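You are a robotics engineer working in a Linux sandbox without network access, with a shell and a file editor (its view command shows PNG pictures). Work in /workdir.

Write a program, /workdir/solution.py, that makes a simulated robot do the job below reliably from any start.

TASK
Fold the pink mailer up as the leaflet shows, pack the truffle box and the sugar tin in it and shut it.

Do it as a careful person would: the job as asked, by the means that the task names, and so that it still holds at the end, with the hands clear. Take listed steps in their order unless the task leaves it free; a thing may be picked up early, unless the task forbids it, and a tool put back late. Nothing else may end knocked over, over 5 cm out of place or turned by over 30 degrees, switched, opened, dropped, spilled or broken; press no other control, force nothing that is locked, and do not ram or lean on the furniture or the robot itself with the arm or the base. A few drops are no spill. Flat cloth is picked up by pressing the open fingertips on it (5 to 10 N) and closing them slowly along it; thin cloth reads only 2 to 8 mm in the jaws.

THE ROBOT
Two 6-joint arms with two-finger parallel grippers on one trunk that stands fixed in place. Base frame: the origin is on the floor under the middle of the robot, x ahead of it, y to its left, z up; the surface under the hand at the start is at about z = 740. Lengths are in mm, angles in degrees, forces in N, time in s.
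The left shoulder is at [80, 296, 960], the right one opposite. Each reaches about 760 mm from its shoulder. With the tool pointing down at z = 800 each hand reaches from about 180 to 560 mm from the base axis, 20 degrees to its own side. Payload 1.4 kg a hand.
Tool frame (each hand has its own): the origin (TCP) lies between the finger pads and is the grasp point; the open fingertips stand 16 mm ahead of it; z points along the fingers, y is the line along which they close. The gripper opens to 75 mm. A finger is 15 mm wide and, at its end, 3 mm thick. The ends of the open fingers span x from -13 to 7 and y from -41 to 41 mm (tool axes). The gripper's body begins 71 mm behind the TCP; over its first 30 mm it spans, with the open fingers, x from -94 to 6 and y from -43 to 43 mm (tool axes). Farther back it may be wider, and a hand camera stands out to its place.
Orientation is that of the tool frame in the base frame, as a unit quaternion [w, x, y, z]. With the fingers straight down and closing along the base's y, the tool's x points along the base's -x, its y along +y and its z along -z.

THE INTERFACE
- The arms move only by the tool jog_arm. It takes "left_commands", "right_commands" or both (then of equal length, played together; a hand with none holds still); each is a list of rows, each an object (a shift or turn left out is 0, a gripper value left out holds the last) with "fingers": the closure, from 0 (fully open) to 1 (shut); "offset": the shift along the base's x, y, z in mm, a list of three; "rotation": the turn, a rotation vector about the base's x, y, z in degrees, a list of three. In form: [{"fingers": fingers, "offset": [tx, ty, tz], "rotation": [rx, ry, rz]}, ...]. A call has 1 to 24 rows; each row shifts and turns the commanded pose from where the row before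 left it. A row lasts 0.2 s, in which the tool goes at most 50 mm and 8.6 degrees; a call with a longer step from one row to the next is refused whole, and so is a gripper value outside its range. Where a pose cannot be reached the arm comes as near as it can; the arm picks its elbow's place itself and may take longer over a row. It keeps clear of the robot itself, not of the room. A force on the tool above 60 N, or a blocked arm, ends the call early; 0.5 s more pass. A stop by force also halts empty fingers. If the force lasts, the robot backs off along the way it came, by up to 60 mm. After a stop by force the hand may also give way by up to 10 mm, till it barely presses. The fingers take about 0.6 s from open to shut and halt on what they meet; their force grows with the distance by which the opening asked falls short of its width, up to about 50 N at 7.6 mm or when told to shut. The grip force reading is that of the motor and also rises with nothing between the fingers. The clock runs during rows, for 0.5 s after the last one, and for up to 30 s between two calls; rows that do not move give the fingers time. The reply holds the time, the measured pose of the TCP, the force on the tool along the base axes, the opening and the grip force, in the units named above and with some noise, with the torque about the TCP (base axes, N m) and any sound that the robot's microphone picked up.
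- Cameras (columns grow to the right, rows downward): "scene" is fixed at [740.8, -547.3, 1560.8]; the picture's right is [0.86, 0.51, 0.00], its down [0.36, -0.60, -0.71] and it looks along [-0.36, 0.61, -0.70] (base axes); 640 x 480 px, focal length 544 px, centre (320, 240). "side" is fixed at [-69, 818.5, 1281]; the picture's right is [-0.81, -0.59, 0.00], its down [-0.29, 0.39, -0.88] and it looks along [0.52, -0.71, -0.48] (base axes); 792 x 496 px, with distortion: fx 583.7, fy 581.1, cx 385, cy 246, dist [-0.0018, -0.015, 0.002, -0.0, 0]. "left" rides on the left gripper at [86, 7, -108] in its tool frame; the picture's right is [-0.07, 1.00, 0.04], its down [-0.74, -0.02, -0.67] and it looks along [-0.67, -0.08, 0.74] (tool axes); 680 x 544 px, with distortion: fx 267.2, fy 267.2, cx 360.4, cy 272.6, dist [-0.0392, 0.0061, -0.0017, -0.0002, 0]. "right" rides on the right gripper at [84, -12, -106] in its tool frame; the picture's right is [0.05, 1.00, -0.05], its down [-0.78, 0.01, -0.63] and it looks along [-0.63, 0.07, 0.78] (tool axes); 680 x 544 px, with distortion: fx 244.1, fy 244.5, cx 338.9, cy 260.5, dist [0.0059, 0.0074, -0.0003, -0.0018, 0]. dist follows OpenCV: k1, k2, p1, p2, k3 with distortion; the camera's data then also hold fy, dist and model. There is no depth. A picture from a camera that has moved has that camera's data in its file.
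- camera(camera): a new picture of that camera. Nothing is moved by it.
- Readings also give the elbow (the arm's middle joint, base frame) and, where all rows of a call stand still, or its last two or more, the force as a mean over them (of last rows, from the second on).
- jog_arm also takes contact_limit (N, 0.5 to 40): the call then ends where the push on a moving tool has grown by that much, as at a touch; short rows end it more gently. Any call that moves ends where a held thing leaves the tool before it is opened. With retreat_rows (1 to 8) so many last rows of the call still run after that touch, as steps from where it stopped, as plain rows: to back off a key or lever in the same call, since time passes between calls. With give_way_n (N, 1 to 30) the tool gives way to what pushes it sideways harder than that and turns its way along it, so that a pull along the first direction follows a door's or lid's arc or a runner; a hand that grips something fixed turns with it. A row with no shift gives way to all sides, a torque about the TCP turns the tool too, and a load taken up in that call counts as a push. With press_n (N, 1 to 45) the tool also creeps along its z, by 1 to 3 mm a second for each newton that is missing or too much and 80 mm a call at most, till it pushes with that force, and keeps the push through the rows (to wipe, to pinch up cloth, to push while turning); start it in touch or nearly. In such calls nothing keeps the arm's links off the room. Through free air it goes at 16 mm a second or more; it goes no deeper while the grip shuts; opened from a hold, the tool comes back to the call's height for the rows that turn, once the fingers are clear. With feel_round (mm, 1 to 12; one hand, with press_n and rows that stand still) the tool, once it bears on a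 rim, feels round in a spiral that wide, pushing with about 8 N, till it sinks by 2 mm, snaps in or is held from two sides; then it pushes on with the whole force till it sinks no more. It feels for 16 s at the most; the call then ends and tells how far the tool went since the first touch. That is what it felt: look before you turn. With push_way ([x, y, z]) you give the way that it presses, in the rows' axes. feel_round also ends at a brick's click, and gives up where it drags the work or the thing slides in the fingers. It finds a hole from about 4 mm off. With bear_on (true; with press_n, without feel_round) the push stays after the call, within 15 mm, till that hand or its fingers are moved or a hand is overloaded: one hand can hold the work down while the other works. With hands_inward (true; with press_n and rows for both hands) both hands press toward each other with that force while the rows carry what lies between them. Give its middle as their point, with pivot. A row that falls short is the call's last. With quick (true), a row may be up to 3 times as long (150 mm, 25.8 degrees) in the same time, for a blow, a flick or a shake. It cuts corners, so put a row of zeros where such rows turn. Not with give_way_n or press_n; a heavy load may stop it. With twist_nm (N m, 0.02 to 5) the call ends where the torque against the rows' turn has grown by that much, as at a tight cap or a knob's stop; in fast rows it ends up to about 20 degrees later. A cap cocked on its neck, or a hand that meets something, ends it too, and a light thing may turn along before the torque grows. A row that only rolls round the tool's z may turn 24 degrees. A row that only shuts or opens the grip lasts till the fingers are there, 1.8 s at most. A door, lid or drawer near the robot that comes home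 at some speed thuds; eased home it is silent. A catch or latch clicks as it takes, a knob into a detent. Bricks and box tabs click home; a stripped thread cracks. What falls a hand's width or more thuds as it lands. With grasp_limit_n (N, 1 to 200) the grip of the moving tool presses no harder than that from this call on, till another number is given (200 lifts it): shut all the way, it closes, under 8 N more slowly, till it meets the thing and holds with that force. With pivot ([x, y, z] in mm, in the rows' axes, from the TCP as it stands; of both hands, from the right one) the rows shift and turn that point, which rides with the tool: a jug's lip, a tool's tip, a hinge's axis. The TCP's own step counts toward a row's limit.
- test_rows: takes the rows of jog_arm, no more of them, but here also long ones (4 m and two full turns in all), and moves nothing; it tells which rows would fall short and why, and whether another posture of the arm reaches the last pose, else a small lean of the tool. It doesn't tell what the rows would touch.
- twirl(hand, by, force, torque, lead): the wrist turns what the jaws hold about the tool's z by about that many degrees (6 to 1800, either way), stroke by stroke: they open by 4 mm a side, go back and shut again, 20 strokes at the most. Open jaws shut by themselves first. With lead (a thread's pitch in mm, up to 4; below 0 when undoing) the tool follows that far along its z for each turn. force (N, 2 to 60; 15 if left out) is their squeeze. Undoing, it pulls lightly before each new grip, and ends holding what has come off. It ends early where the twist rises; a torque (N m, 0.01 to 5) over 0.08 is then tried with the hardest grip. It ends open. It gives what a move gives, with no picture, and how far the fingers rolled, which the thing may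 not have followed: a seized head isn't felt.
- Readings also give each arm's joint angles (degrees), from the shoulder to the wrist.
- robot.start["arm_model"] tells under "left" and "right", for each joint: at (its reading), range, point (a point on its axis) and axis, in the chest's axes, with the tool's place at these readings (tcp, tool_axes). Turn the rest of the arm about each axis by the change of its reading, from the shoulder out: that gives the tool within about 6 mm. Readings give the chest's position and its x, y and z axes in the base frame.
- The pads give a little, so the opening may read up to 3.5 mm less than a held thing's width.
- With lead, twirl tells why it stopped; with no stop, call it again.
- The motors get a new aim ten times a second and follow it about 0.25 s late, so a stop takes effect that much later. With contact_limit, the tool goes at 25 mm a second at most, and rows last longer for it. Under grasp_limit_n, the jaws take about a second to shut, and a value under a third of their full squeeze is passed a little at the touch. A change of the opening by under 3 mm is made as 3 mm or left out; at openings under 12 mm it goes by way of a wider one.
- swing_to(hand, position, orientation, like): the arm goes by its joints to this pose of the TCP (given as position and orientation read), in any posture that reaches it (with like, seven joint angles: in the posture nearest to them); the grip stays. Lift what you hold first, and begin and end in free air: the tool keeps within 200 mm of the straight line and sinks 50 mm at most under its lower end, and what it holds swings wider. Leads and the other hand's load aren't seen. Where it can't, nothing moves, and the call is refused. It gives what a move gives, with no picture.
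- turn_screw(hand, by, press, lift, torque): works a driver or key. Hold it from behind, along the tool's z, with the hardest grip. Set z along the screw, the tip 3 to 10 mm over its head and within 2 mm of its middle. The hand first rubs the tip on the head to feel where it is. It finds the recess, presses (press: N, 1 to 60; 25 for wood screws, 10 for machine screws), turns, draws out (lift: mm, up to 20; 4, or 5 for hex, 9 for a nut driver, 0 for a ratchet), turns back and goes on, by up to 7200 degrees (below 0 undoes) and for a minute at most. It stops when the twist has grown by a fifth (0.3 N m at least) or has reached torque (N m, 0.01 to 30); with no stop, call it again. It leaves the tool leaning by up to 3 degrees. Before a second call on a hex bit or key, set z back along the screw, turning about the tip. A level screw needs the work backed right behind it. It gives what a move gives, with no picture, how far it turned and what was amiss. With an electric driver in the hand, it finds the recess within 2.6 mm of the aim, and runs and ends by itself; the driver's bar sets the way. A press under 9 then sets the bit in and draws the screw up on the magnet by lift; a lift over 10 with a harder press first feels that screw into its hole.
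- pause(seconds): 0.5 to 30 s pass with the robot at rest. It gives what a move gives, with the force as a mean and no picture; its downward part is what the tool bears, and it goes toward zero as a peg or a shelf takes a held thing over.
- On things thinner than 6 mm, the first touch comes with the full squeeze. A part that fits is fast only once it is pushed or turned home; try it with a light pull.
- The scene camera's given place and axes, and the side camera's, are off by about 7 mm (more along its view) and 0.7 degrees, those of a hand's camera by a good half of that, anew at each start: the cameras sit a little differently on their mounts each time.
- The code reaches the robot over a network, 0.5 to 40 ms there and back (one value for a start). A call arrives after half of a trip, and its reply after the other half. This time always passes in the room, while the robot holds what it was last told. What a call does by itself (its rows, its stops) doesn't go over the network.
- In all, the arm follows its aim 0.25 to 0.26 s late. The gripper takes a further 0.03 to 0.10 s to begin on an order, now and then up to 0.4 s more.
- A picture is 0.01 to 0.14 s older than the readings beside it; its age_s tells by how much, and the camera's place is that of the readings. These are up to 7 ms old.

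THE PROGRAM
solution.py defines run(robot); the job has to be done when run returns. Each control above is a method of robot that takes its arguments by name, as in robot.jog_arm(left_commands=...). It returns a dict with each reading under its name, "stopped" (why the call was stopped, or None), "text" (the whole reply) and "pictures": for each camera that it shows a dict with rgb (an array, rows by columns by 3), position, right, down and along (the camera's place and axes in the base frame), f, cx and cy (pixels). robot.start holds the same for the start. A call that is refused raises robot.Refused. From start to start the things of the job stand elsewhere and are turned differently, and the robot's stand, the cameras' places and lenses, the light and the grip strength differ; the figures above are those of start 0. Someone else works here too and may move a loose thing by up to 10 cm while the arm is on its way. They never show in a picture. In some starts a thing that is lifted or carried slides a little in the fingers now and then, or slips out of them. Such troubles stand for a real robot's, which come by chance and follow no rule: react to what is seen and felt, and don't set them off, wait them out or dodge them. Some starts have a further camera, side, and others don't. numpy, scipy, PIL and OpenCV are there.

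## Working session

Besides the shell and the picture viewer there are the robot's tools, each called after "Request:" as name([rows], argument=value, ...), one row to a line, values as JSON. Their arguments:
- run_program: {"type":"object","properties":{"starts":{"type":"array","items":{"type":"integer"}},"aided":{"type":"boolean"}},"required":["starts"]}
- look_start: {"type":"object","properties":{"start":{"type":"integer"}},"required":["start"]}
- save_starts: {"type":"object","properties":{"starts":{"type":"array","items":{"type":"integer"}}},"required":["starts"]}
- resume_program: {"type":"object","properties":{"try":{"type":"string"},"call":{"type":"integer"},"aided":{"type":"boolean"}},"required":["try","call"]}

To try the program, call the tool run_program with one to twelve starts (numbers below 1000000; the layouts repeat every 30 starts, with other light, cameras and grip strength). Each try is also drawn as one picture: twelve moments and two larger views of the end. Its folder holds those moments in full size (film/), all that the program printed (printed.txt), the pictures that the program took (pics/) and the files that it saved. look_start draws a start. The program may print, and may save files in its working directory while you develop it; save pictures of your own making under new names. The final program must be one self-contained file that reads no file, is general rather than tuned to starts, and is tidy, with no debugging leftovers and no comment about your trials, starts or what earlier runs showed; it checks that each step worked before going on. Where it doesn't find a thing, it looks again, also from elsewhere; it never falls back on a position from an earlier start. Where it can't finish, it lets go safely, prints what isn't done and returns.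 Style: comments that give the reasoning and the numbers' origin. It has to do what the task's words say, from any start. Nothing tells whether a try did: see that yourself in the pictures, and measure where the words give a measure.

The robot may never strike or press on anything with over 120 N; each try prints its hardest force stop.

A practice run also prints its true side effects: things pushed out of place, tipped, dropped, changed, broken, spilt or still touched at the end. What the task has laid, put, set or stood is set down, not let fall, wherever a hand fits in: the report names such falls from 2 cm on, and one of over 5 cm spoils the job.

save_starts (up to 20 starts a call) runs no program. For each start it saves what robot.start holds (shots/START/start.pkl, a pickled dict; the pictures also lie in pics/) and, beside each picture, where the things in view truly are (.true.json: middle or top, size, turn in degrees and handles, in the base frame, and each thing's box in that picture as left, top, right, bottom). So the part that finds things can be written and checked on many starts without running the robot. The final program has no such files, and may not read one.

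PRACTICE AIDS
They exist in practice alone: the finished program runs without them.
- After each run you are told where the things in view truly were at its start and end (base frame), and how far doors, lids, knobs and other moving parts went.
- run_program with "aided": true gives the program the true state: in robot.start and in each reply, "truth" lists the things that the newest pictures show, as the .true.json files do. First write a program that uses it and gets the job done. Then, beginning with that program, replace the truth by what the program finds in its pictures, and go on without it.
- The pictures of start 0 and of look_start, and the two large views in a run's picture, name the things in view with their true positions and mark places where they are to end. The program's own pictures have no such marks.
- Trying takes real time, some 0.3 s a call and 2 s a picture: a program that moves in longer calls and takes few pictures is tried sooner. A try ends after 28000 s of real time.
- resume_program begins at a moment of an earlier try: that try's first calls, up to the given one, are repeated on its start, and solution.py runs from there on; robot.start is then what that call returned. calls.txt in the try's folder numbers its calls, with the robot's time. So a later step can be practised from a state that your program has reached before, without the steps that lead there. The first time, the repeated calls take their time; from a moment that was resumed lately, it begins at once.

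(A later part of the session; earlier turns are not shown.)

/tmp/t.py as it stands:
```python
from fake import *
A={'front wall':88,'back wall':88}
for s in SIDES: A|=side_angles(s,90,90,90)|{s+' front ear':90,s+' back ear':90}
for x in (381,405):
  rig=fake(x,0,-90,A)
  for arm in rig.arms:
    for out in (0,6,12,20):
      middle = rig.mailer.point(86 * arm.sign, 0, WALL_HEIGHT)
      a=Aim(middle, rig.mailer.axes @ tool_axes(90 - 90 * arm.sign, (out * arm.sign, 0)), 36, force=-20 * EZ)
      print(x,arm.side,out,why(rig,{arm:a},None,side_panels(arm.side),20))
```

```bash
cd /workdir; cat src/j1_goods.py src/j2_place.py src/k_lid.py
```

```text
# ------------------------------------------------------------------------------------------------
# Handling the goods.
# ------------------------------------------------------------------------------------------------

GRIP_FORCE = {BOX: 10, TIN: 14}  # gentle, and still ten times their weight


def nearest_arms(rig, point):
    return sorted(rig.arms, key=lambda arm: norm(arm_root(arm.side) - point))


def seek(rig, name):
    """Looks for a good with all cameras, and then from above the table, part by part."""
    rig.park(*rig.arms)
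    views = [*rig.fixed_views(), *map(rig.view, rig.arms)]
    targets = [vec(x, y, rig.table) for y in (330, -330, 0) for x in (380, 600)]
    if name in rig.goods:
        targets.sort(key=lambda target: norm(target - rig.goods[name].middle))
    while not (good := find_good(views, name, rig.table)):
        if not targets:
            raise Trouble(f"the {name} is not to be seen")
        target = targets.pop(0)
        arm = nearest_arms(rig, target)[0]
        homeward = heading(arm_root(arm.side) - target)
        rig.bring({arm: sighting(target, tool_axes(homeward, 10 * vec(cos(homeward), sin(homeward))), 330)})
        views = [rig.view(arm)]
    rig.goods[name] = good


def grips(rig, good):
    """Ways to take a good across its width, with the fingertips 3 mm off the table.  The hand is best pitched
    by 22 degrees, as it has to be in the tray."""
    for tilt in (0,) if good.name == TIN else (0, 7, -7, 13, -13):
        for arm, pitch in itertools.product(nearest_arms(rig, good.middle), (22, 30, 14, 38)):
            homeward, lengthwise = heading(arm_root(arm.side) - good.middle), heading(good.pose[:, 0])
            for toward in homeward + vec(0, 25, -25, 50, -50, 80, -80) if good.name == TIN else (lengthwise, lengthwise + 180):
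                axes = rot_z(toward) @ rot_x(tilt) @ tool_axes(0, (pitch, 0))
                height = max(12.5 + 30 * sin(abs(tilt)), good.size[2] / 2)
                yield arm, Aim((*good.middle[:2], rig.table + height), axes, min(OPEN, good.size[1] + 24), PAD)


def pull_nearer(rig, good):
    """Draws a good that no hand can take toward the robot, with the fingertips on its top."""
    arm = nearest_arms(rig, good.middle)[0]
    homeward = heading(arm_root(arm.side) - good.middle)
    ways = [90 * vec(cos(homeward + turn), sin(homeward + turn), 0) for turn in (0, 25, -25, 50, -50, 80, -80)]

    def room_of(option):
        press, way = option
        for share in (0.5, 1):
            corners = good.corners + share * way
            yield min(rig.surroundings.distance(corners).min(), rig.mailer.distance(corners).min(),
                      rig.surroundings.inside(corners).min()) - 10 * share
        yield from (rig.room(arm, aim) for aim in (press.slack(30 * EZ), press.but(way)))

    press, way = choose(itertools.product(presses(rig, arm, place(good.pose, good.size[2] * EZ), 3.5, 24), ways), room_of)
    rig.bring({arm: press.slack(30 * EZ)})
    rig.move(arm, press.slack(), press, press.but(way), press.slack(way), press.slack(way + 40 * EZ), speed=10)
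    rig.goods[good.name] = good.carried(pose_of(np.eye(3), way))


def pick_up(rig, name):
    """Takes a good from the table and gives the arm that has it.  It is sought anew just above it,
    since someone may have moved it."""
    for _ in range(8):
        good = rig.goods[name]
        try:
            arm, grip = choose(grips(rig, good), lambda way: (rig.room(way[0], way[1].but(up * EZ)) for up in (0, 50)))
        except Trouble:
            pull_nearer(rig, good)
            continue
        if norm(change_between(arm.aim.pose, grip.but(50 * EZ).pose)) > 15:
            rig.bring({arm: grip.but(50 * EZ)})
        seen = find_good([rig.view(arm)], name, rig.table)
        debug(name, good.middle, seen and seen.middle, seen and seen.size)
        if not seen:
            seek(rig, name)
            continue
        rig.goods[name] = seen
        turn = wrap(2 * (heading(seen.pose[:, 0]) - heading(good.pose[:, 0]))) / 2 * (name == BOX)
        if norm(seen.middle - good.middle) > 12 or abs(turn) > 8:
            continue
        grip = grip.but(point=(*seen.middle[:2], grip.point[2]), axes=rot_z(turn) @ grip.axes)
        rig.move(arm, grip.but(35 * EZ), grip, speed=12)
        show(rig, arm)
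        if arm.point[2] < grip.point[2] + 8:  # or else a finger has landed on something
            rig.move(arm, grip.but(gap=0), rest=6, grasp_limit_n=GRIP_FORCE[name])
            debug("width", arm.gap)
            if abs(arm.gap - seen.size[1]) < 8:
                size = seen.size * (arm.gap + 1) / seen.size[1]
                arm.load = Good(name, size, inverse(arm.pose) @ seen.pose)
                rig.move(arm, grip.but(50 * EZ, gap=0), speed=15)
                return arm
        rig.move(arm, grip, grip, grip.but(50 * EZ), grasp_limit_n=200)
    raise Trouble(f"the {name} could not be picked up")


def check_load(rig, arm):
    """Measures how a good sits in the jaws now.  It may have slid along the pads, or out of them."""
    if abs(arm.gap - arm.load.size[1]) > 8:
        raise Trouble(f"the {arm.load.name} has slipped out of the jaws")
    view, centred = rig.view(arm), pose_of(np.eye(3), -arm.load.middle[1] * EY)
    guess = arm.load.carried(arm.pose @ centred)
    fits = [fit_good(view, outline, guess, vec(8, 1, 3, 1, 4, 1, 0.02)) for outline in blobs(view, guess.name)
            if norm(outline.mean(0) - view.pixels(guess.middle)) < 80]
    good, miss = min([*fits, (guess, 0.05)], key=lambda fit: fit[1])
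    debug("load", arm.load.middle, place(inverse(arm.pose), good.middle), miss)
    arm.load = good.carried(inverse(arm.pose))


def release(rig, arm, *aims):
    rig.goods[arm.load.name], arm.load = arm.load.carried(arm.pose), None
    rig.move(arm, *aims, speed=15, grasp_limit_n=200)


def set_aside(rig, name, taken):
    """Moves a good to a free place near the robot, away from the points `taken`."""
    arm = pick_up(rig, name)
    check_load(rig, arm)
    grip = arm.aim.but(-50 * EZ)
    good = arm.load.carried(grip.pose)
    taken = np.vstack([taken, *(other.corners for other in rig.goods.values() if other.name != name)])
    spots = sorted((vec(x, -y * arm.sign, good.middle[2]) for x in range(260, 660, 20) for y in range(200, 560, 20)),
                   key=lambda spot: norm(spot[:2] - (430, -330 * arm.sign)))
    moves = (motion(np.r_[spot - good.middle, 0, 0, turn], good.middle) for spot in spots for turn in (0, 30, -30, 60, -60))

    def room_of(move):
        corners = place(move, good.corners)
        yield min(cdist(corners[:, :2], taken[:, :2]).min() - 14, rig.surroundings.distance(corners).min() - 18,
                  rig.surroundings.inside(corners).min() - 25)
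        yield from (rig.room(arm, grip.carried(move).but(up * EZ)) for up in (0, 50))

    grip = grip.carried(choose(moves, room_of, enough=12))
    rig.bring({arm: grip.but(50 * EZ)})
    rig.move(arm, grip.but(force=-1.5 * EZ), speed=12)
    free = grip.but(gap=min(OPEN, good.size[1] + 20))
    release(rig, arm, free, free, free.but(50 * EZ))


def box_stroke(mailer, arm, pitch):
    """The hand leans out of the lid's way, sets the box down and pushes it against the back wall."""
    tilt, (_, width, height) = 17, arm.load.size

    def stage(y, z, gap, at=arm.load.middle, pitch=pitch, tilt=tilt, force=(0, 0, 0)):
        axes = mailer.axes @ rot_x(tilt) @ tool_axes(90 - 90 * arm.sign, (pitch * arm.sign, 0))
        return Aim(mailer.point(0, y, z), axes, gap, at, mailer.way(*force)), mailer

    down, face = HALF_CARD + (width * sin(tilt) + height * cos(tilt)) / 2, WALL_Y - HALF_CARD - width
    pushing = partial(stage, gap=0, at=TIP, pitch=16, tilt=14)
    return [stage(-8, 112, width), stage(6, 75, width), stage(18, down + 8, width), stage(18, down, width, force=(0, 0, -1.5)),
            stage(15, down, width + 16), stage(8, down + 32, width + 16),
            pushing(-18, 45), pushing(-20, 12), pushing(face - 4, 10, force=(0, 2, 0)), pushing(-8, 14), pushing(-20, 100)]


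def tin_stroke(mailer, arm, pitch, box_width):
    """The tin goes down along the front wall.  Once it has settled it is slid back to the box, which leaves
    room for the tuck flap."""
    width, _, height = arm.load.size

    def stage(y, z, gap, force=(0, 0, 0)):
        axes = mailer.axes @ tool_axes(-90, (0, -pitch))
        return Aim(mailer.point(16 * arm.sign, y, z), axes, gap, arm.load.middle, mailer.way(*force)), mailer

    down, front = HALF_CARD + height / 2, HALF_CARD - WALL_Y + width / 2 + 1
    back = min(WALL_Y - box_width - width / 2, -18)
    return [stage(-22, 112, width), stage(-22, 56, width), stage(front, 46, width), stage(front, down, width, (0, 0, -1.5)),
            stage(front + 2, down, width + 14), stage(front + 2, down, width), stage(back, down, width, (0, 1.2, 0)),
            stage(back, down, width + 14), stage(-24, 100, width + 14)]


def pack(rig, name):
    arm = pick_up(rig, name)
    width, pitch = arm.load.size[1], math.degrees(math.asin(arm.aim.axes[2, 0])) * -1
    if name == BOX:
        plans = [partial(box_stroke, arm=arm, pitch=pitch + change) for change in (0, -6, 6)]
    else:
        plans = [partial(tin_stroke, arm=arm, pitch=pitch, box_width=rig.goods[BOX].size[1]) for pitch in (22, 25, 19)]
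    aims = set_up(rig, arm, plans, [], rim_holds)
    correction = arm.correction
    check_load(rig, arm)
    arm.correction = correction
    aims = [aim.but(at=arm.load.middle) if aim.gap else aim for aim in aims]
    rig.move(arm, *aims[:4], speed=12)
    show(rig, arm); truth(rig, arm.side)
    release(rig, arm, aims[4], aims[4])
    truth(rig, arm.side)
    if name == TIN:
        rig.move(arm, aims[5].but(gap=0), rest=5, grasp_limit_n=GRIP_FORCE[TIN])
        rig.move(arm, aims[6].but(gap=0), speed=5, rest=1)
        show(rig, arm)
        rig.move(arm, aims[7], *aims[7:], speed=15, grasp_limit_n=200)
    else:
        rig.move(arm, *aims[5:-2], speed=10, rest=2)
        show(rig, arm)
        rig.move(arm, *aims[-2:], speed=20)
    finish_stroke(rig, arm, [])


# ------------------------------------------------------------------------------------------------
# Bringing the mailer to where both hands can work on it.
# ------------------------------------------------------------------------------------------------

BEST_DISTANCE = 418  # Farther off the hands cannot stand upright; nearer, a hard push takes them to the robot's body.
BLANK_CENTRE = vec(0, 45, 0)


def contour(mailer):
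    """Points along the card's edges, in the mailer's own frame."""
    return place(inverse(mailer.pose), [place(mailer.frames[i], point) for i, point in zip(OUTLINE[0][::3], OUTLINE[1][::3])])


def work_place(rig, mailer, distance=BEST_DISTANCE):
    """Square in front of the robot, as far as the things round it and the table's edge allow.  Flaps may hang
    over that edge, but a fingertip could not reach one that ends just short of it."""
    around, card = rig.surroundings, contour(mailer)
    ends = [PANEL[name].spot(PANEL[name].length, across) for name, across in
            (("front wall", 26), ("left inner wall", 0), ("right inner wall", 0)) if name in mailer.lying()]

    def cost(x, y, turn):
        pose = pose_of(rot_z(turn - 90), (x, y, mailer.middle[2]))
        lack = min(around.inside(place(pose, PANEL["base"].corners)).min(), around.distance(place(pose, card)).min() - 10, 0)
        awkward = sum(-10 < around.inside(place(pose, end)) < 16 for end in ends)
        return abs(x - distance) + 2 * abs(y) + 8 * abs(turn) - 20 * lack + 25 * awkward, pose

    return min(itertools.starmap(cost, itertools.product(range(330, 475, 4), range(-40, 41, 10), (0, -4, 4))),
               key=lambda entry: entry[0])[1]


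def glide(first, last):
    """The poses through which the mailer slides from one to another, turning about its centre."""
    change = change_between(*(pose @ pose_of(np.eye(3), BLANK_CENTRE) for pose in (first, last)))
    count = 2 + int(max(norm(change[:3]) / 15, norm(change[3:]) / 5))
    return [motion(change * share, place(first, BLANK_CENTRE)) @ first for share in np.linspace(0, 1, count)]


def route_to(rig, goal):
    """Straight to the goal, or by way of a place to turn.  Gives the poses and the points that the card passes."""
    start, around, card = rig.mailer.pose, rig.surroundings, contour(rig.mailer)
    goods = np.vstack([good.corners[:len(COMPASS):2] for good in rig.goods.values()])
    middle = (place(start, BLANK_CENTRE) + place(goal, BLANK_CENTRE)) / 2
    routes = [[goal]] + [[*(pose_of(pose[:3, :3], middle + (x, y, 0) - pose[:3, :3] @ BLANK_CENTRE) for pose in (start, goal)), goal]
                         for x in range(-80, 41, 20) for y in range(-120, 121, 30)]
    wanted = min(10, *(around.distance(place(pose, card)).min() for pose in (start, goal)))

    def cost(route):
        poses = [pose for leg in zip([start, *route], route) for pose in glide(*leg)]
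        swept = np.vstack([place(pose, card) for pose in poses])
        lack = min(around.distance(swept).min() - wanted, swept[:, 0].min() - 130, 0,
                   min(around.inside(place(pose, BLANK_CENTRE)) for pose in poses) - 70)
        return len(poses) + 5 * len(route) - 20 * lack + 20 * (cdist(goods, swept).min() < 15), route, swept

    return min(map(cost, routes), key=lambda entry: entry[0])[1:]


def is_at(rig, goal, slack=1):
    change = change_between(rig.mailer.pose, goal)
    return norm(change[:2]) < 7 * slack and abs(change[5]) < 1.8 * slack


def middle_holds(rig, arm, stages):
    for x, y in ((0, 30), (50, 20), (0, 0)):
        for press in presses(rig, arm, rig.mailer.point(x * arm.sign, y, HALF_CARD), 9, 70):
            yield press.slack(40 * EZ), press


def drag_to(rig, goal, holds=middle_holds):
    """Slides the mailer under two fingertips, which grip the card four times as well as the table does."""
    for _ in range(6):
        if is_at(rig, goal):
            return
        mailer = rig.mailer
        moves = [pose @ inverse(mailer.pose) for pose in glide(mailer.pose, goal)]

        def reach(option):
            arm, above, hold = option
            for count, move in enumerate(moves):
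                if rig.surroundings.inside(place(move, hold.point)) < hold.gap / 2 or min(
                        rig.room(arm, aim.carried(move), None, mailer.moved(move @ mailer.pose)) for aim in (hold, above)) < 0:
                    return count
            return len(moves)

        arm, above, hold = option = choose(((arm, *hold) for arm in nearest_arms(rig, mailer.middle) for hold in holds(rig, arm, [])),
                                           lambda option: [10 * reach(option) - 20], enough=10 * len(moves) - 20)
        moves = moves[:reach(option)]
        if min(rig.room(arm, hold.carried(move), rig.other(arm).aim) for move in moves) < 0 or not is_at(rig, goal, 3):
            rig.park(rig.other(arm))
        rig.bring({arm: above})
        way = place(moves[-1], hold.point) - hold.point
        pull, end = way / max(norm(way), 10), hold.carried(moves[-1])
        rig.move(arm, hold.slack(), hold.but(force=-9 * EZ), *(hold.carried(move).but(force=2.5 * pull - 9 * EZ) for move in moves[1:]),
                 end.but(force=pull - 3 * EZ), end.slack(), above.carried(moves[-1]), speed=15)
        rig.mailer = mailer.moved(moves[-1] @ mailer.pose)
        look(rig, arm, shift=10)
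        debug("drag", arm.side, len(moves), change_between(moves[-1] @ mailer.pose, rig.mailer.pose)[[0, 1, 5]])


def settle_blank(rig):
    """Brings the flat blank to its place, after clearing the goods from its way and from that of the fingers."""
    goal = work_place(rig, rig.mailer)
    route, swept = route_to(rig, goal)
    fingers = place(goal, [(x * sign, y, 0) for sign in (-1, 1) for x in (240, 262) for y in range(-45, 46, 15)])
    taken = np.vstack([swept, fingers])
    debug("route", [(p[:2, 3], round(heading(p[:, 0]))) for p in route])
    for name in (BOX, TIN):
        if cdist(rig.goods[name].corners, taken).min() < 15:
            set_aside(rig, name, taken)
    for pose in route:
        drag_to(rig, pose)




# ------------------------------------------------------------------------------------------------
# The lid.
# ------------------------------------------------------------------------------------------------


def curl_stroke(mailer, name, across, along, slant, camera_side, turn, last):
    """Takes an upright flap by its faces and twists it round its crease by `turn`, which spares the lid's
    own crease.  From there the outer fingertip pushes it on.  The fingers slant from the direction `along`."""
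    panel = PANEL[name]
    z, x = along * cos(slant) - panel.away * sin(slant), camera_side * (panel.away * cos(slant) + along * sin(slant))
    hand = np.c_[x, np.cross(z, x), z]

    def stage(angle, gap, off=0, push=None):
        state = mailer.folded({name: angle})
        axes = mailer.folded({name: min(angle, turn)}).frame(name)[:3, :3] @ hand
        if push is None:
            return Aim(state.point(*panel.spot(42, across) + HALF_CARD * EZ, on=name) - off * axes[:, 2], axes, gap), state
        force = state.way(0, 0, push * crease_torque(mailer, name, angle) / 46, on=name)
        return Aim(state.point(*panel.spot(46, across), on=name), axes, gap, TIP - hand[2, 1] * gap / 2 * EY, force), state

    first, rest = min(mailer.angles[name], turn), 0.58 * last
    return [stage(first, 36, 45), stage(first, 36), *(stage(angle, 0) for angle in steps(first, turn, 7)),
            *(stage(angle, 24, push=1) for angle in steps(turn, last, 7)),
            *(stage(angle, 24, push=0) for angle in steps(last, rest, 10)), stage(rest, 30), stage(rest, 30, 48)]


def curl(rig, arm, name, plans, seconds):
    start, astride, *aims = set_up(rig, arm, plans, [name], rim_holds)
    pushing = [k for k, aim in enumerate(aims) if aim.force.any()]
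    rig.move(arm, start, astride, speed=15)
    rig.move(arm, aims[0], rest=3)
    show(rig, arm); show(rig, rig.other(arm)); truth(rig, "left", "right")
    work(rig, arm, *aims[:pushing[0]])
    show(rig, arm); truth(rig, "left", "right")
    work(rig, arm, aims[pushing[0]], *aims[pushing[0]:pushing[-1] + 1], speed=12)
    rig.robot.pause(seconds=seconds)
    show(rig, arm); truth(rig, "left", "right")
    work(rig, arm, *aims[pushing[-1] + 1:])
    finish_stroke(rig, arm, [name, "lid"])


def crease_wing(rig, arm):
    name = f"{arm.side} lid wing"
    curl(rig, arm, name, (partial(curl_stroke, name=name, across=185, along=-EY, slant=slant, camera_side=1, turn=turn, last=160)
                          for slant in (56, 50, 62) for turn in (88, 78)), 6)


def crease_tuck(rig, arm):
    curl(rig, arm, "tuck flap", (partial(curl_stroke, name="tuck flap", across=across * arm.sign, along=-arm.sign * EX,
                                         slant=slant, camera_side=-1, turn=turn, last=114)
                                 for turn in (78, 70) for slant in (45, 38) for across in (20, 0)), 5)


def closing_stroke(mailer, sign, across, lean):
    """The jaws straddle the corner between lid and tuck flap.  The front fingertip keeps the flap folded to 122
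    degrees, since under 105 its end would land on the front wall; the rear one pulls the lid over.  Once the
    flap is 15 mm inside, the jaws open and the rear fingertip presses the lid home."""
    hand, lid, tuck = tool_axes(90 - 90 * sign, (lean * sign, 0)), PANEL["lid"], PANEL["tuck flap"]
    first, loose = mailer.angles["lid"], mailer.angles[tuck.name]

    def straddling(angle, fold):
        state, slant = mailer.folded({"lid": angle, tuck.name: fold}), 0.6 * angle
        on_flap = crease_torque(mailer, tuck.name, fold) / 34
        on_lid = (crease_torque(mailer, "lid", angle) - on_flap * (30 + lid.length * cos(fold))) / 90 * (angle > first)
        gap = 28.5 / cos(angle - slant) if angle > first else 34
        force = state.way(0, 0, on_flap, on=tuck.name) + state.way(0, 0, on_lid, on="lid")
        return Aim(state.point(*tuck.spot(30, across * sign), on=tuck.name), mailer.axes @ rot_x(slant) @ hand,
                   gap, TIP - hand[1, 1] * gap / 2 * EY, force), state

    def pressing(angle, fold, slant, gap, force):
        state = mailer.folded({"lid": angle, tuck.name: fold})
        return Aim(state.point(*lid.spot(lid.length - 29, across * sign), on="lid"), mailer.axes @ rot_x(slant) @ hand,
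                   gap, TIP + hand[1, 1] * gap / 2 * EY, state.way(0, 0, force, on="lid")), state

    shut, state = pressing(91, 90, 8, OPEN, 8)
    return [(straddling(first, loose)[0].but(30 * EZ), mailer), *(straddling(first, fold) for fold in steps(loose, 122, 10)),
            *(straddling(angle, 122) for angle in steps(first + 3, 70, 5)),
            pressing(72, 115, 40, 40, 3), pressing(77, 102, 30, OPEN, 3.5), pressing(84, 96, 18, OPEN, 3.5),
            pressing(90, 90, 8, OPEN, 3), (shut, state), (shut.slack(), state), (shut.slack(50 * EZ), state)]


def close_lid(rig, arm):
    plans = (partial(closing_stroke, sign=arm.sign, across=across, lean=lean) for lean in (30, 38) for across in (20, 40))
    aims = set_up(rig, arm, plans, ["lid", "tuck flap"], rim_holds)
    work(rig, arm, *aims[:-2], speed=10)
    rig.robot.pause(seconds=6)
    work(rig, arm, *aims[-2:], speed=10)
    finish_stroke(rig, arm, ["lid"])
```

```bash
cd /workdir/dev; cat harness.py; cat e.py; cat dry.py fake.py mk.sh ed.py t.py feas.py use.py
```

```text
# ---- development harness (not part of the final program) ----
import pickle, os, time, traceback
np.set_printoptions(precision=1,suppress=True,linewidth=200)
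SHORT={p.name:''.join(w[0] for w in p.name.split()) for p in PANELS}
class Wrap:
    def __init__(s,robot,n=0): s.r=robot; s.start=robot.start; s.n=n; s.truth={}; s.pics=[]; s.t=0
    def __getattr__(s,k):
        def f(**kw):
            s.n+=1; r=getattr(s.r,k)(**kw); s.t=r.get('t',s.t)
            if k=='camera': s.truth.update({t['name']:t for t in r.get('truth') or []}); s.pic=r['pictures'][kw['camera']]
            for l in r['text'].split('\n'):
                if not l.startswith(('left_','right_','chest','t:')): open('texts.txt','a').write('%d %s\n'%(s.n,l[:300]))
                if re.search('sound|short|click|heard|thud|microph',l): print('  #%d'%s.n,l[:200])
            return r
        return f
QUIET=()
FMT='%s=%.0f'
def angs(d): return ' '.join(FMT%(SHORT[k],v) for k,v in d.items() if abs(v)>.7 and SHORT[k] not in QUIET)
def truth(rig,*cams,tag='',use=False,keep=False):
    R=rig.robot
    if cams and not keep: R.truth={}
    for c in cams: R.camera(camera=c); cv2.imwrite('p%03d_%s.jpg'%(R.n,c),np.asarray(R.pic['rgb'],np.uint8)[...,::-1])
    m=R.truth.get('pink mailer'); A={p.name:R.truth['pink mailer '+p.name]['now'] for p in PANELS[1:] if 'pink mailer '+p.name in R.truth}
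    if m: print('  #%d TRUE'%R.n,tag,[int(v) for v in m['centre']],int(m['yaw']),m['tilt'] or '',angs(A))
    if use: rig.mailer=rig.mailer.folded(A)
    return A
def show(rig,arm,tag=''):
    M=rig.mailer; print('  #%d'%rig.robot.n,tag,arm.side[0],place(inverse(M.pose),arm.point),'err',M.axes.T@(arm.point-arm.aim.point),'push',M.axes.T@arm.push,'w',arm.gap)
_look=look
def look(rig,*arms,**kw):
    R=rig.robot; R.truth={}; guess=rig.mailer; got=[]; v0=rig.view
    def view(arm):
        v=v0(arm); got.append(({**R.pic,'rgb':cv2.imencode('.png',np.asarray(R.pic['rgb'],np.uint8))[1]},arm.side,v.pose,v.anchor,np.packbits(v.hidden)))
        if CHEAT: rig.mailer=rig.mailer.folded({p.name:R.truth['pink mailer '+p.name]['now'] for p in PANELS[1:] if 'pink mailer '+p.name in R.truth})
        return v
    rig.view=view
    try: r=_look(rig,*arms,**kw)
    finally:
        del rig.view
        pickle.dump(dict(views=got,pose=guess.pose,angles=guess.angles,kw=kw,truth=R.truth,out=(rig.mailer.pose,rig.mailer.angles)),open('look%03d.pkl'%R.n,'wb'))
    M=rig.mailer
    if VERBOSE:
        print('  #%d look'%R.n,''.join(a.side[0] for a in arms),'%.2f'%r,M.middle[:2],'%.1f'%heading(M.axes[:,0]),angs({k:M.angles[k] for k in kw.get('creases') or {}}),'corr',*[place(a.correction@inverse(a.calibration.root),a.point)-a.point for a in arms]); truth(rig)
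    return r
def pack_state(o):
    if isinstance(o,(list,tuple)): return type(o)(pack_state(x) for x in o)
    if isinstance(o,dict): return {k:pack_state(v) for k,v in o.items()}
    if type(o).__name__ in globals() and hasattr(o,'__dict__'): return {'__cls':type(o).__name__,**{k:pack_state(v) for k,v in o.__dict__.items() if k not in('robot','arms','shapes')}}
    return o
def unpack_state(o):
    if isinstance(o,(list,tuple)): return type(o)(unpack_state(x) for x in o)
    if isinstance(o,dict):
        d={k:unpack_state(v) for k,v in o.items() if k!='__cls'}
        if '__cls' not in o: return d
        x=object.__new__(globals()[o['__cls']]); x.__dict__.update(d)
        if o['__cls']=='Aim': x.shapes={}
        if o['__cls']=='Mailer': x.__init__(x.pose,x.angles)
        return x
    return o
def save(rig,name):
    pickle.dump((rig.robot.n,pack_state(rig)),open('ck_%s.pkl'%name,'wb')); print('CK',name,'call',rig.robot.n,'t %.0f'%rig.robot.t)
def restore(robot,run,name):
    import glob
    n,st=pickle.load(open(glob.glob('/workdir/runs/%s*/ck_%s.pkl'%(run,name))[0],'rb')); rig=unpack_state(st); rig.arms=[rig.left,rig.right]
    for a in rig.arms: a.__dict__.setdefault('load',None)
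    for k,v in dict(surroundings=None,goods={}).items(): rig.__dict__.setdefault(k,v)
    if robot: rig.robot=Wrap(robot,n)
    return rig
CHEAT=False; VERBOSE=True
def debug(*a): print('  ',*[{k:v for k,v in x.items() if isinstance(v,(int,float,str))} if isinstance(x,dict) else x for x in a])
def step(rig,f,*a,name=None,cams=('scene',)):
    name=name or f.__name__+''.join('_'+x.side[0] for x in a if hasattr(x,'side')); print('==',name)
    try: f(rig,*a)
    finally: t=rig.robot.truth; truth(rig,*cams,keep=True,use=CHEAT)
    save(rig,name)
def bname(i):
    n=len(FINGER_BALLS)
    if i<FINGERS: return 'f(%d,%d)'%(FINGER_BALLS[i%n,0],FINGER_BALLS[i%n,2])
    if i<GRIPPER: return 'h(%d,%d)'%(HAND_BALLS[i-FINGERS,0],HAND_BALLS[i-FINGERS,2])
    return 'link%d'%(i-len(RADII))
def why(rig,aims,M=None,touching=(),lim=10):
    M=M or rig.mailer; out=[]; sh=[a.shape_at(b) for a,b in aims.items()]
    for (c,told,own),al,(a,aim) in zip(sh,(touching,()),aims.items()):
        s=a.side[0]; w=a.joints_for(aim); out+=[(own,s+' own %s'%np.round(w[0]+w[1]).astype(int))]
        d=(c[:,2]-RADII)[FINGERS:]-rig.table-8; out+=[(d.min(),s+' table '+bname(d.argmin()+FINGERS))]
        for p in PANELS:
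            d=M.distance(c,[n for n in PANEL if n!=p.name])-RADII; d[FINGERS:]-=3; d[:FINGERS]*=2
            if p.name in [*M.lying(),*al]: d[:FINGERS]=99
            out+=[(d.min(),s+' %s %s'%(SHORT[p.name],bname(d.argmin())))]
    if len(sh)==2:
        for k in (0,1):
            d=cdist(sh[0][k],sh[1][k])-RADII-RADII[:,None]-(3,22)[k]
            if k: d[:GRIPPER,:GRIPPER]=99
            i,j=np.unravel_index(d.argmin(),d.shape); out+=[(d.min(),'arms %s %s'%(bname(i),bname(j)))]
    return '; '.join('%.0f %s'%o for o in sorted(out)[:3] if o[0]<lim)
def whys(rig,arm,stroke,touching,hold=None,lim=8):
    last=None
    for i,(aim,st) in enumerate(stroke):
        w=why(rig,{arm:aim,**({rig.other(arm):hold} if hold else {})},st,touching,lim)
        if w and w!=last: print(' ',i,w)
        last=w
def explain(room,option):
    import sys
    f=sys._getframe(2).f_locals; print('   room %.0f'%room)
    if 'holder' not in f: return
    rig,arm=f['rig'],f['arm']
    if option is None: return
    plan,_,above,hold=option; W=[(why(rig,{arm:aim,rig.other(arm):braced(hold,aim)},st,f['touching'],6),i) for i,(aim,st) in enumerate(plan(rig.mailer))]
    W+=[(why(rig,{arm:aim,rig.other(arm):above},st,f['touching'],6),'above') for aim,st in coarse_first(plan(rig.mailer))[:2]]
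    W=[(w,str(i)) for w,i in W]
    print('  ',min(((int(w.split()[0]),i,w) for w,i in W if w),default='')[1:],place(inverse(rig.mailer.pose),hold.point)[:2],rig.mailer.axes.T@hold.axes[:,2]*10)
def explain_travel(rig,arm,best,a,b):
    if best[1] is None: return print('   travel: none',a,b)
    o=rig.other(arm); r=[rig.room(arm,x,o.aim) for x in best[1]]; i=int(np.argmin(r))
    print('   travel %s %.0f ends %.0f %.0f at %d/%d'%(arm.side[0],best[0],a,b,i,len(r)),why(rig,{arm:best[1][i],o:o.aim},None,(),max(r[i]+3,3)))
def run(robot):
    try: main(robot)
    except Exception as e: print('FAIL',repr(e),[(f.name,f.lineno) for f in traceback.extract_tb(e.__traceback__)][2:]); raise SystemExit(1)
CHUNK=0
_work=work
def work(rig,arm,*aims,**o):
    if len(aims)<10 or not CHUNK: return _work(rig,arm,*aims,**o)
    for i in range(0,len(aims),CHUNK):
        _work(rig,arm,*aims[i:i+CHUNK],**o); show(rig,arm); truth(rig,arm.side,*CAMS)
CAMS=()
_View=View.__init__
def _vi(s,p): _View(s,p); s.pic=p
View.__init__=_vi
def dump_views(name,views,**extra):
    pickle.dump(dict(views=[({**v.pic,'rgb':cv2.imencode('.png',np.asarray(v.pic['rgb'],np.uint8))[1]},getattr(v,'side',None),v.pose,v.anchor,np.packbits(v.hidden)) for v in views],**extra),open(name,'wb'))
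def load_views(f):
    d=pickle.load(open(f,'rb')); V=[]
    for p,side,pose,anchor,hid in d['views']:
        v=View({**p,'rgb':cv2.imdecode(p['rgb'],1)}); v.side,v.pose,v.anchor=side,pose,anchor; v.hidden=np.unpackbits(hid)[:v.hidden.size].reshape(v.hidden.shape)
        if side: v.doubt=vec(1.5,1.5,1.5,.35,.35,.35)
        V.append(v)
    return V,d
def main(robot):
    rig=Rig(Wrap(robot)); L,R=rig.arms
    V=survey(rig); V+=[rig.view(a) for a in rig.arms]+rig.fixed_views()
    dump_views('survey.pkl',V,pose=rig.mailer.pose,truth=rig.robot.truth); print(rig.mailer.middle); truth(rig); save(rig,'cal')
"dry run of e.py with the kinematic stand-in; flaps take the rest angle that their deepest planned fold gives"
from fake import *
G=use.__dict__
exec(open('e.py').read(),G)
def rest(robot,run,name):
    rig=restore(None,run,name); rig.robot=Fake(rig); return rig
su=G['set_up']; deep={}
def set_up(rig,arm,plans,touching,*a,**k):
    plans=list(plans); deep.clear()
    for n in PANEL.keys()-{"base"}: deep[n]=max(s.angles[n] for _,s in plans[0](rig.mailer))
    return su(rig,arm,plans,touching,*a,**k)
def look(rig,*a,creases={},**k):
    if not any(x.aim.force.any() for x in rig.arms):
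        rig.mailer=rig.mailer.folded({c:max(rig.mailer.angles[c],.57*deep.get(c,0)-2) for c in creases})
    return 1
G.update(restore=rest,set_up=set_up,look=look,save=lambda rig,n:print('   calls',rig.robot.n))
t=time.time()
try: G['run'](None)
except SystemExit: pass
print('%.0f s'%(time.time()-t))
"kinematic stand-in for the robot, to try planning offline"
from use import *
import use
class Fake:
    def __init__(s,rig): s.rig=rig; s.n=0; s.t=0; s.truth={}; s.rows=0
    def pause(s,**k): s.n+=1
    def jog_arm(s,**kw):
        s.n+=1; s.rows+=max(len(v) for k,v in kw.items() if 'commands' in k); r={'stopped':None,'text':''}
        for a in s.rig.arms:
            T=tool_pose(a.side,a.wanted); q=Rotation.from_matrix(T[:3,:3]).as_quat(); r[a.side+'_orientation']=[q[3],*q[:3]]; r[a.side+'_position']=T[:3,3]; r[a.side+'_width']=max(a.told_gap,2)
        return r
def fake(x=385,y=0,yaw=-90,angles={}):
    st={'pictures':{}}
    for h,sg in SIDES.items(): st.update({h+'_orientation':[0,0,1,0],h+'_position':[330,-340*sg,956],h+'_width':75})
    class R: start=st
    rig=Rig(R); rig.robot=Fake(rig); rig.mailer=Mailer(pose_of(rot_z(yaw),(x,y,741.5)),angles); return rig
use.look=lambda *a,**k:1; use.show=use.truth=lambda *a,**k:None
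#!/bin/bash
cd /workdir; cat src/*.py dev/harness.py dev/e.py > solution.py; python -m py_compile solution.py
def sub(f,*pairs):
    import glob
    f=glob.glob('/workdir/src/%s*'%f)[0] if '/' not in f else f; s=open(f).read()
    for a,b in zip(pairs[::2],pairs[1::2]):
        if isinstance(a,tuple):
            i=s.index(a[0]); j=s.index(a[1],i) if a[1] else len(s); s=s[:i]+b+s[j:]
        else:
            assert s.count(a)==1,(s.count(a),a); s=s.replace(a,b)
    open(f,'w').write(s)
from fake import *
G=use.__dict__; ims=[]
for s in (4,5,13,19,22,27):
    V,d=load_views(f'../runs/086_start{s}/survey.pkl'); rig=restore(None,f'086_start{s}','cal'); rig.robot=Fake(rig); M=rig.mailer; print('start',s); t=time.time()
    rig.fixed_views=lambda:[v for v in V if not v.side]; rig.view=lambda a:[v for v in V if v.side==a.side][-1]
    G['find_good']=find_good; map_table(rig,[v for v in V if v.side][:-2]); S=rig.surroundings
    G['find_good']=lambda v,n,l:rig.goods[n]; G['check_load']=lambda *a:0
    def jog(_j=rig.robot.jog_arm,**kw):
        r=_j(**kw)
        for a in SIDES: r[a+'_width']=max(r[a+'_width'],49)
        return r
    rig.robot.jog_arm=jog
    try: settle_blank(rig)
    except Trouble as e: print(e,traceback.extract_tb(e.__traceback__)[2:4])
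    print('  %.0f s'%(time.time()-t))
    X,Y=np.meshgrid(np.arange(950,100,-2.5),np.arange(640,-640,-2.5),indexing='ij'); P=np.dstack([X,Y,0*X+M.middle[2]-1.5]); L=[]
    for v in V:
        px=v.pixels(P).astype(np.float32); im=cv2.remap(v.rgb,px[...,0],px[...,1],1); im[~v.shows(P)]=np.nan; L.append(im)
    im=np.clip(np.nan_to_num(np.nanmedian(L,0))*190,0,255).astype(np.uint8); im[S.distance(P)<-1]=(0,0,255); im[abs(S.inside(P))<1.5]=(0,255,0); ims.append(im)
    for p in np.vstack([place(rig.mailer.pose,contour(M)),*(g.corners for g in rig.goods.values())]): cv2.circle(im,(int((640-p[1])/2.5),int((950-p[0])/2.5)),1,(255,0,0),-1)
sheet(ims,3)
"feasibility of each stage over work poses: python feas.py 'xs' 'ys' 'yaws' [stages]"
from fake import *
from multiprocessing import Pool
G=use.__dict__; rooms=[]
G.update(explain=lambda r,o:rooms.append(r),explain_travel=lambda *a:None,debug=lambda *a:None)
A={'front wall':93}; B=A|{'left back ear':88,'right back ear':88}; C=B|{'left front ear':88,'right front ear':88}
D=C|side_angles('left',46,12,36)|side_angles('right',46,12,36); T=C|side_angles('left',90,92,88)|side_angles('right',90,92,88)|{'front wall':89,'back wall':89}
W=T|{'left lid wing':93,'right lid wing':93}; FE={'left front ear':-40,'right front ear':-40}
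def chain(rig,a):
    b=rig.other(a); raise_back_wall(rig,b); plumb_front_wall(rig,a); roll_side(rig,a); palm_press(rig,a,44,13)
def second(rig,a):
    rig.mailer=rig.mailer.folded(side_angles(a.side,46,12,36)); roll_side(rig,a); palm_press(rig,a,44,13)
ST=dict(fs=({},lambda r,a:scoop(r,a,'front wall',45,[26*a.sign,50*a.sign])),ff=({'front wall':22},lambda r,a:fold_over(r,a,'front wall',154,[26*a.sign,50*a.sign],1)),
 bs=(A|FE,lambda r,a:scoop(r,a,a.side+' back ear',50,[85])),bf=(A|FE|{'left back ear':24,'right back ear':24},lambda r,a:fold_over(r,a,a.side+' back ear',148,[85],1)),
 fe=(B|FE,crease_front_ear),cs=(C,crease_side),rs=(C|side_angles('left',2,4,36)|side_angles('right',2,4,36),raise_side),ch=(D,chain),s2=(T,second),
 wi=(T,crease_wing),tu=(W,crease_tuck),cl=(W|{'tuck flap':64},close_lid))
names=sys.argv[4].split() if len(sys.argv)>4 else list(ST)
def one(p):
    out='%d %4d %4d '%p
    for n in names:
        out+=' '
        for k in (0,1):
            rig=fake(*p,ST[n][0]); rooms.clear(); rig.travel=lambda arm,goal:setattr(arm,'aim',goal)
            rig.follow=lambda paths,*a,**k:[(setattr(arm,'aim',q[-1]),setattr(arm,'joints',arm.joints_for(q[-1])[0])) for arm,q in paths.items()]
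            try: ST[n][1](rig,rig.arms[k]); r=min(rooms,default=6); out+='#' if r>=5.5 else '+' if r>=0 else '-'
            except Trouble as e: out+='.'
    return out
if __name__=='__main__':
    print(' '*15+' '.join(names)); t=time.time()
    for l in Pool(2).imap(one,[(x,y,w) for w in eval(sys.argv[3]) for y in eval(sys.argv[2]) for x in eval(sys.argv[1])]): print(l,flush=True)
    print('%.0f s'%(time.time()-t))
import glob,pickle,json,sys,time
exec(compile(''.join(open(f).read() for f in sorted(glob.glob('/workdir/src/*.py'))),'/workdir/dev/all.py','exec'))
open('/workdir/dev/all.py','w').write(''.join(open(f).read() for f in sorted(glob.glob('/workdir/src/*.py'))))
np.set_printoptions(precision=1,suppress=True,linewidth=200)
def things(s):
    T={}
    for f in sorted(glob.glob(f'/workdir/shots/{s}/pics/*.true.json')):
        for t in json.load(open(f))['things']: T[t['name']]=t
    return T
def start(s): return pickle.load(open(f'/workdir/shots/{s}/start.pkl','rb'))
def load(f):
    p=json.load(open(f.replace('.png','.json'))); p['rgb']=cv2.imread(f)[...,::-1].copy(); return p
def sheet(ims,cols,out='/workdir/dev/m.png'):
    h=max(i.shape[0] for i in ims); w=max(i.shape[1] for i in ims); S=np.zeros((h*-(-len(ims)//cols),w*cols,3),np.uint8)
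    for k,i in enumerate(ims): S[k//cols*h:,k%cols*w:][:i.shape[0],:i.shape[1]]=i if i.ndim==3 else i[...,None]
    cv2.imwrite(out,S[...,::-1])
exec(open('/workdir/dev/harness.py').read())
```

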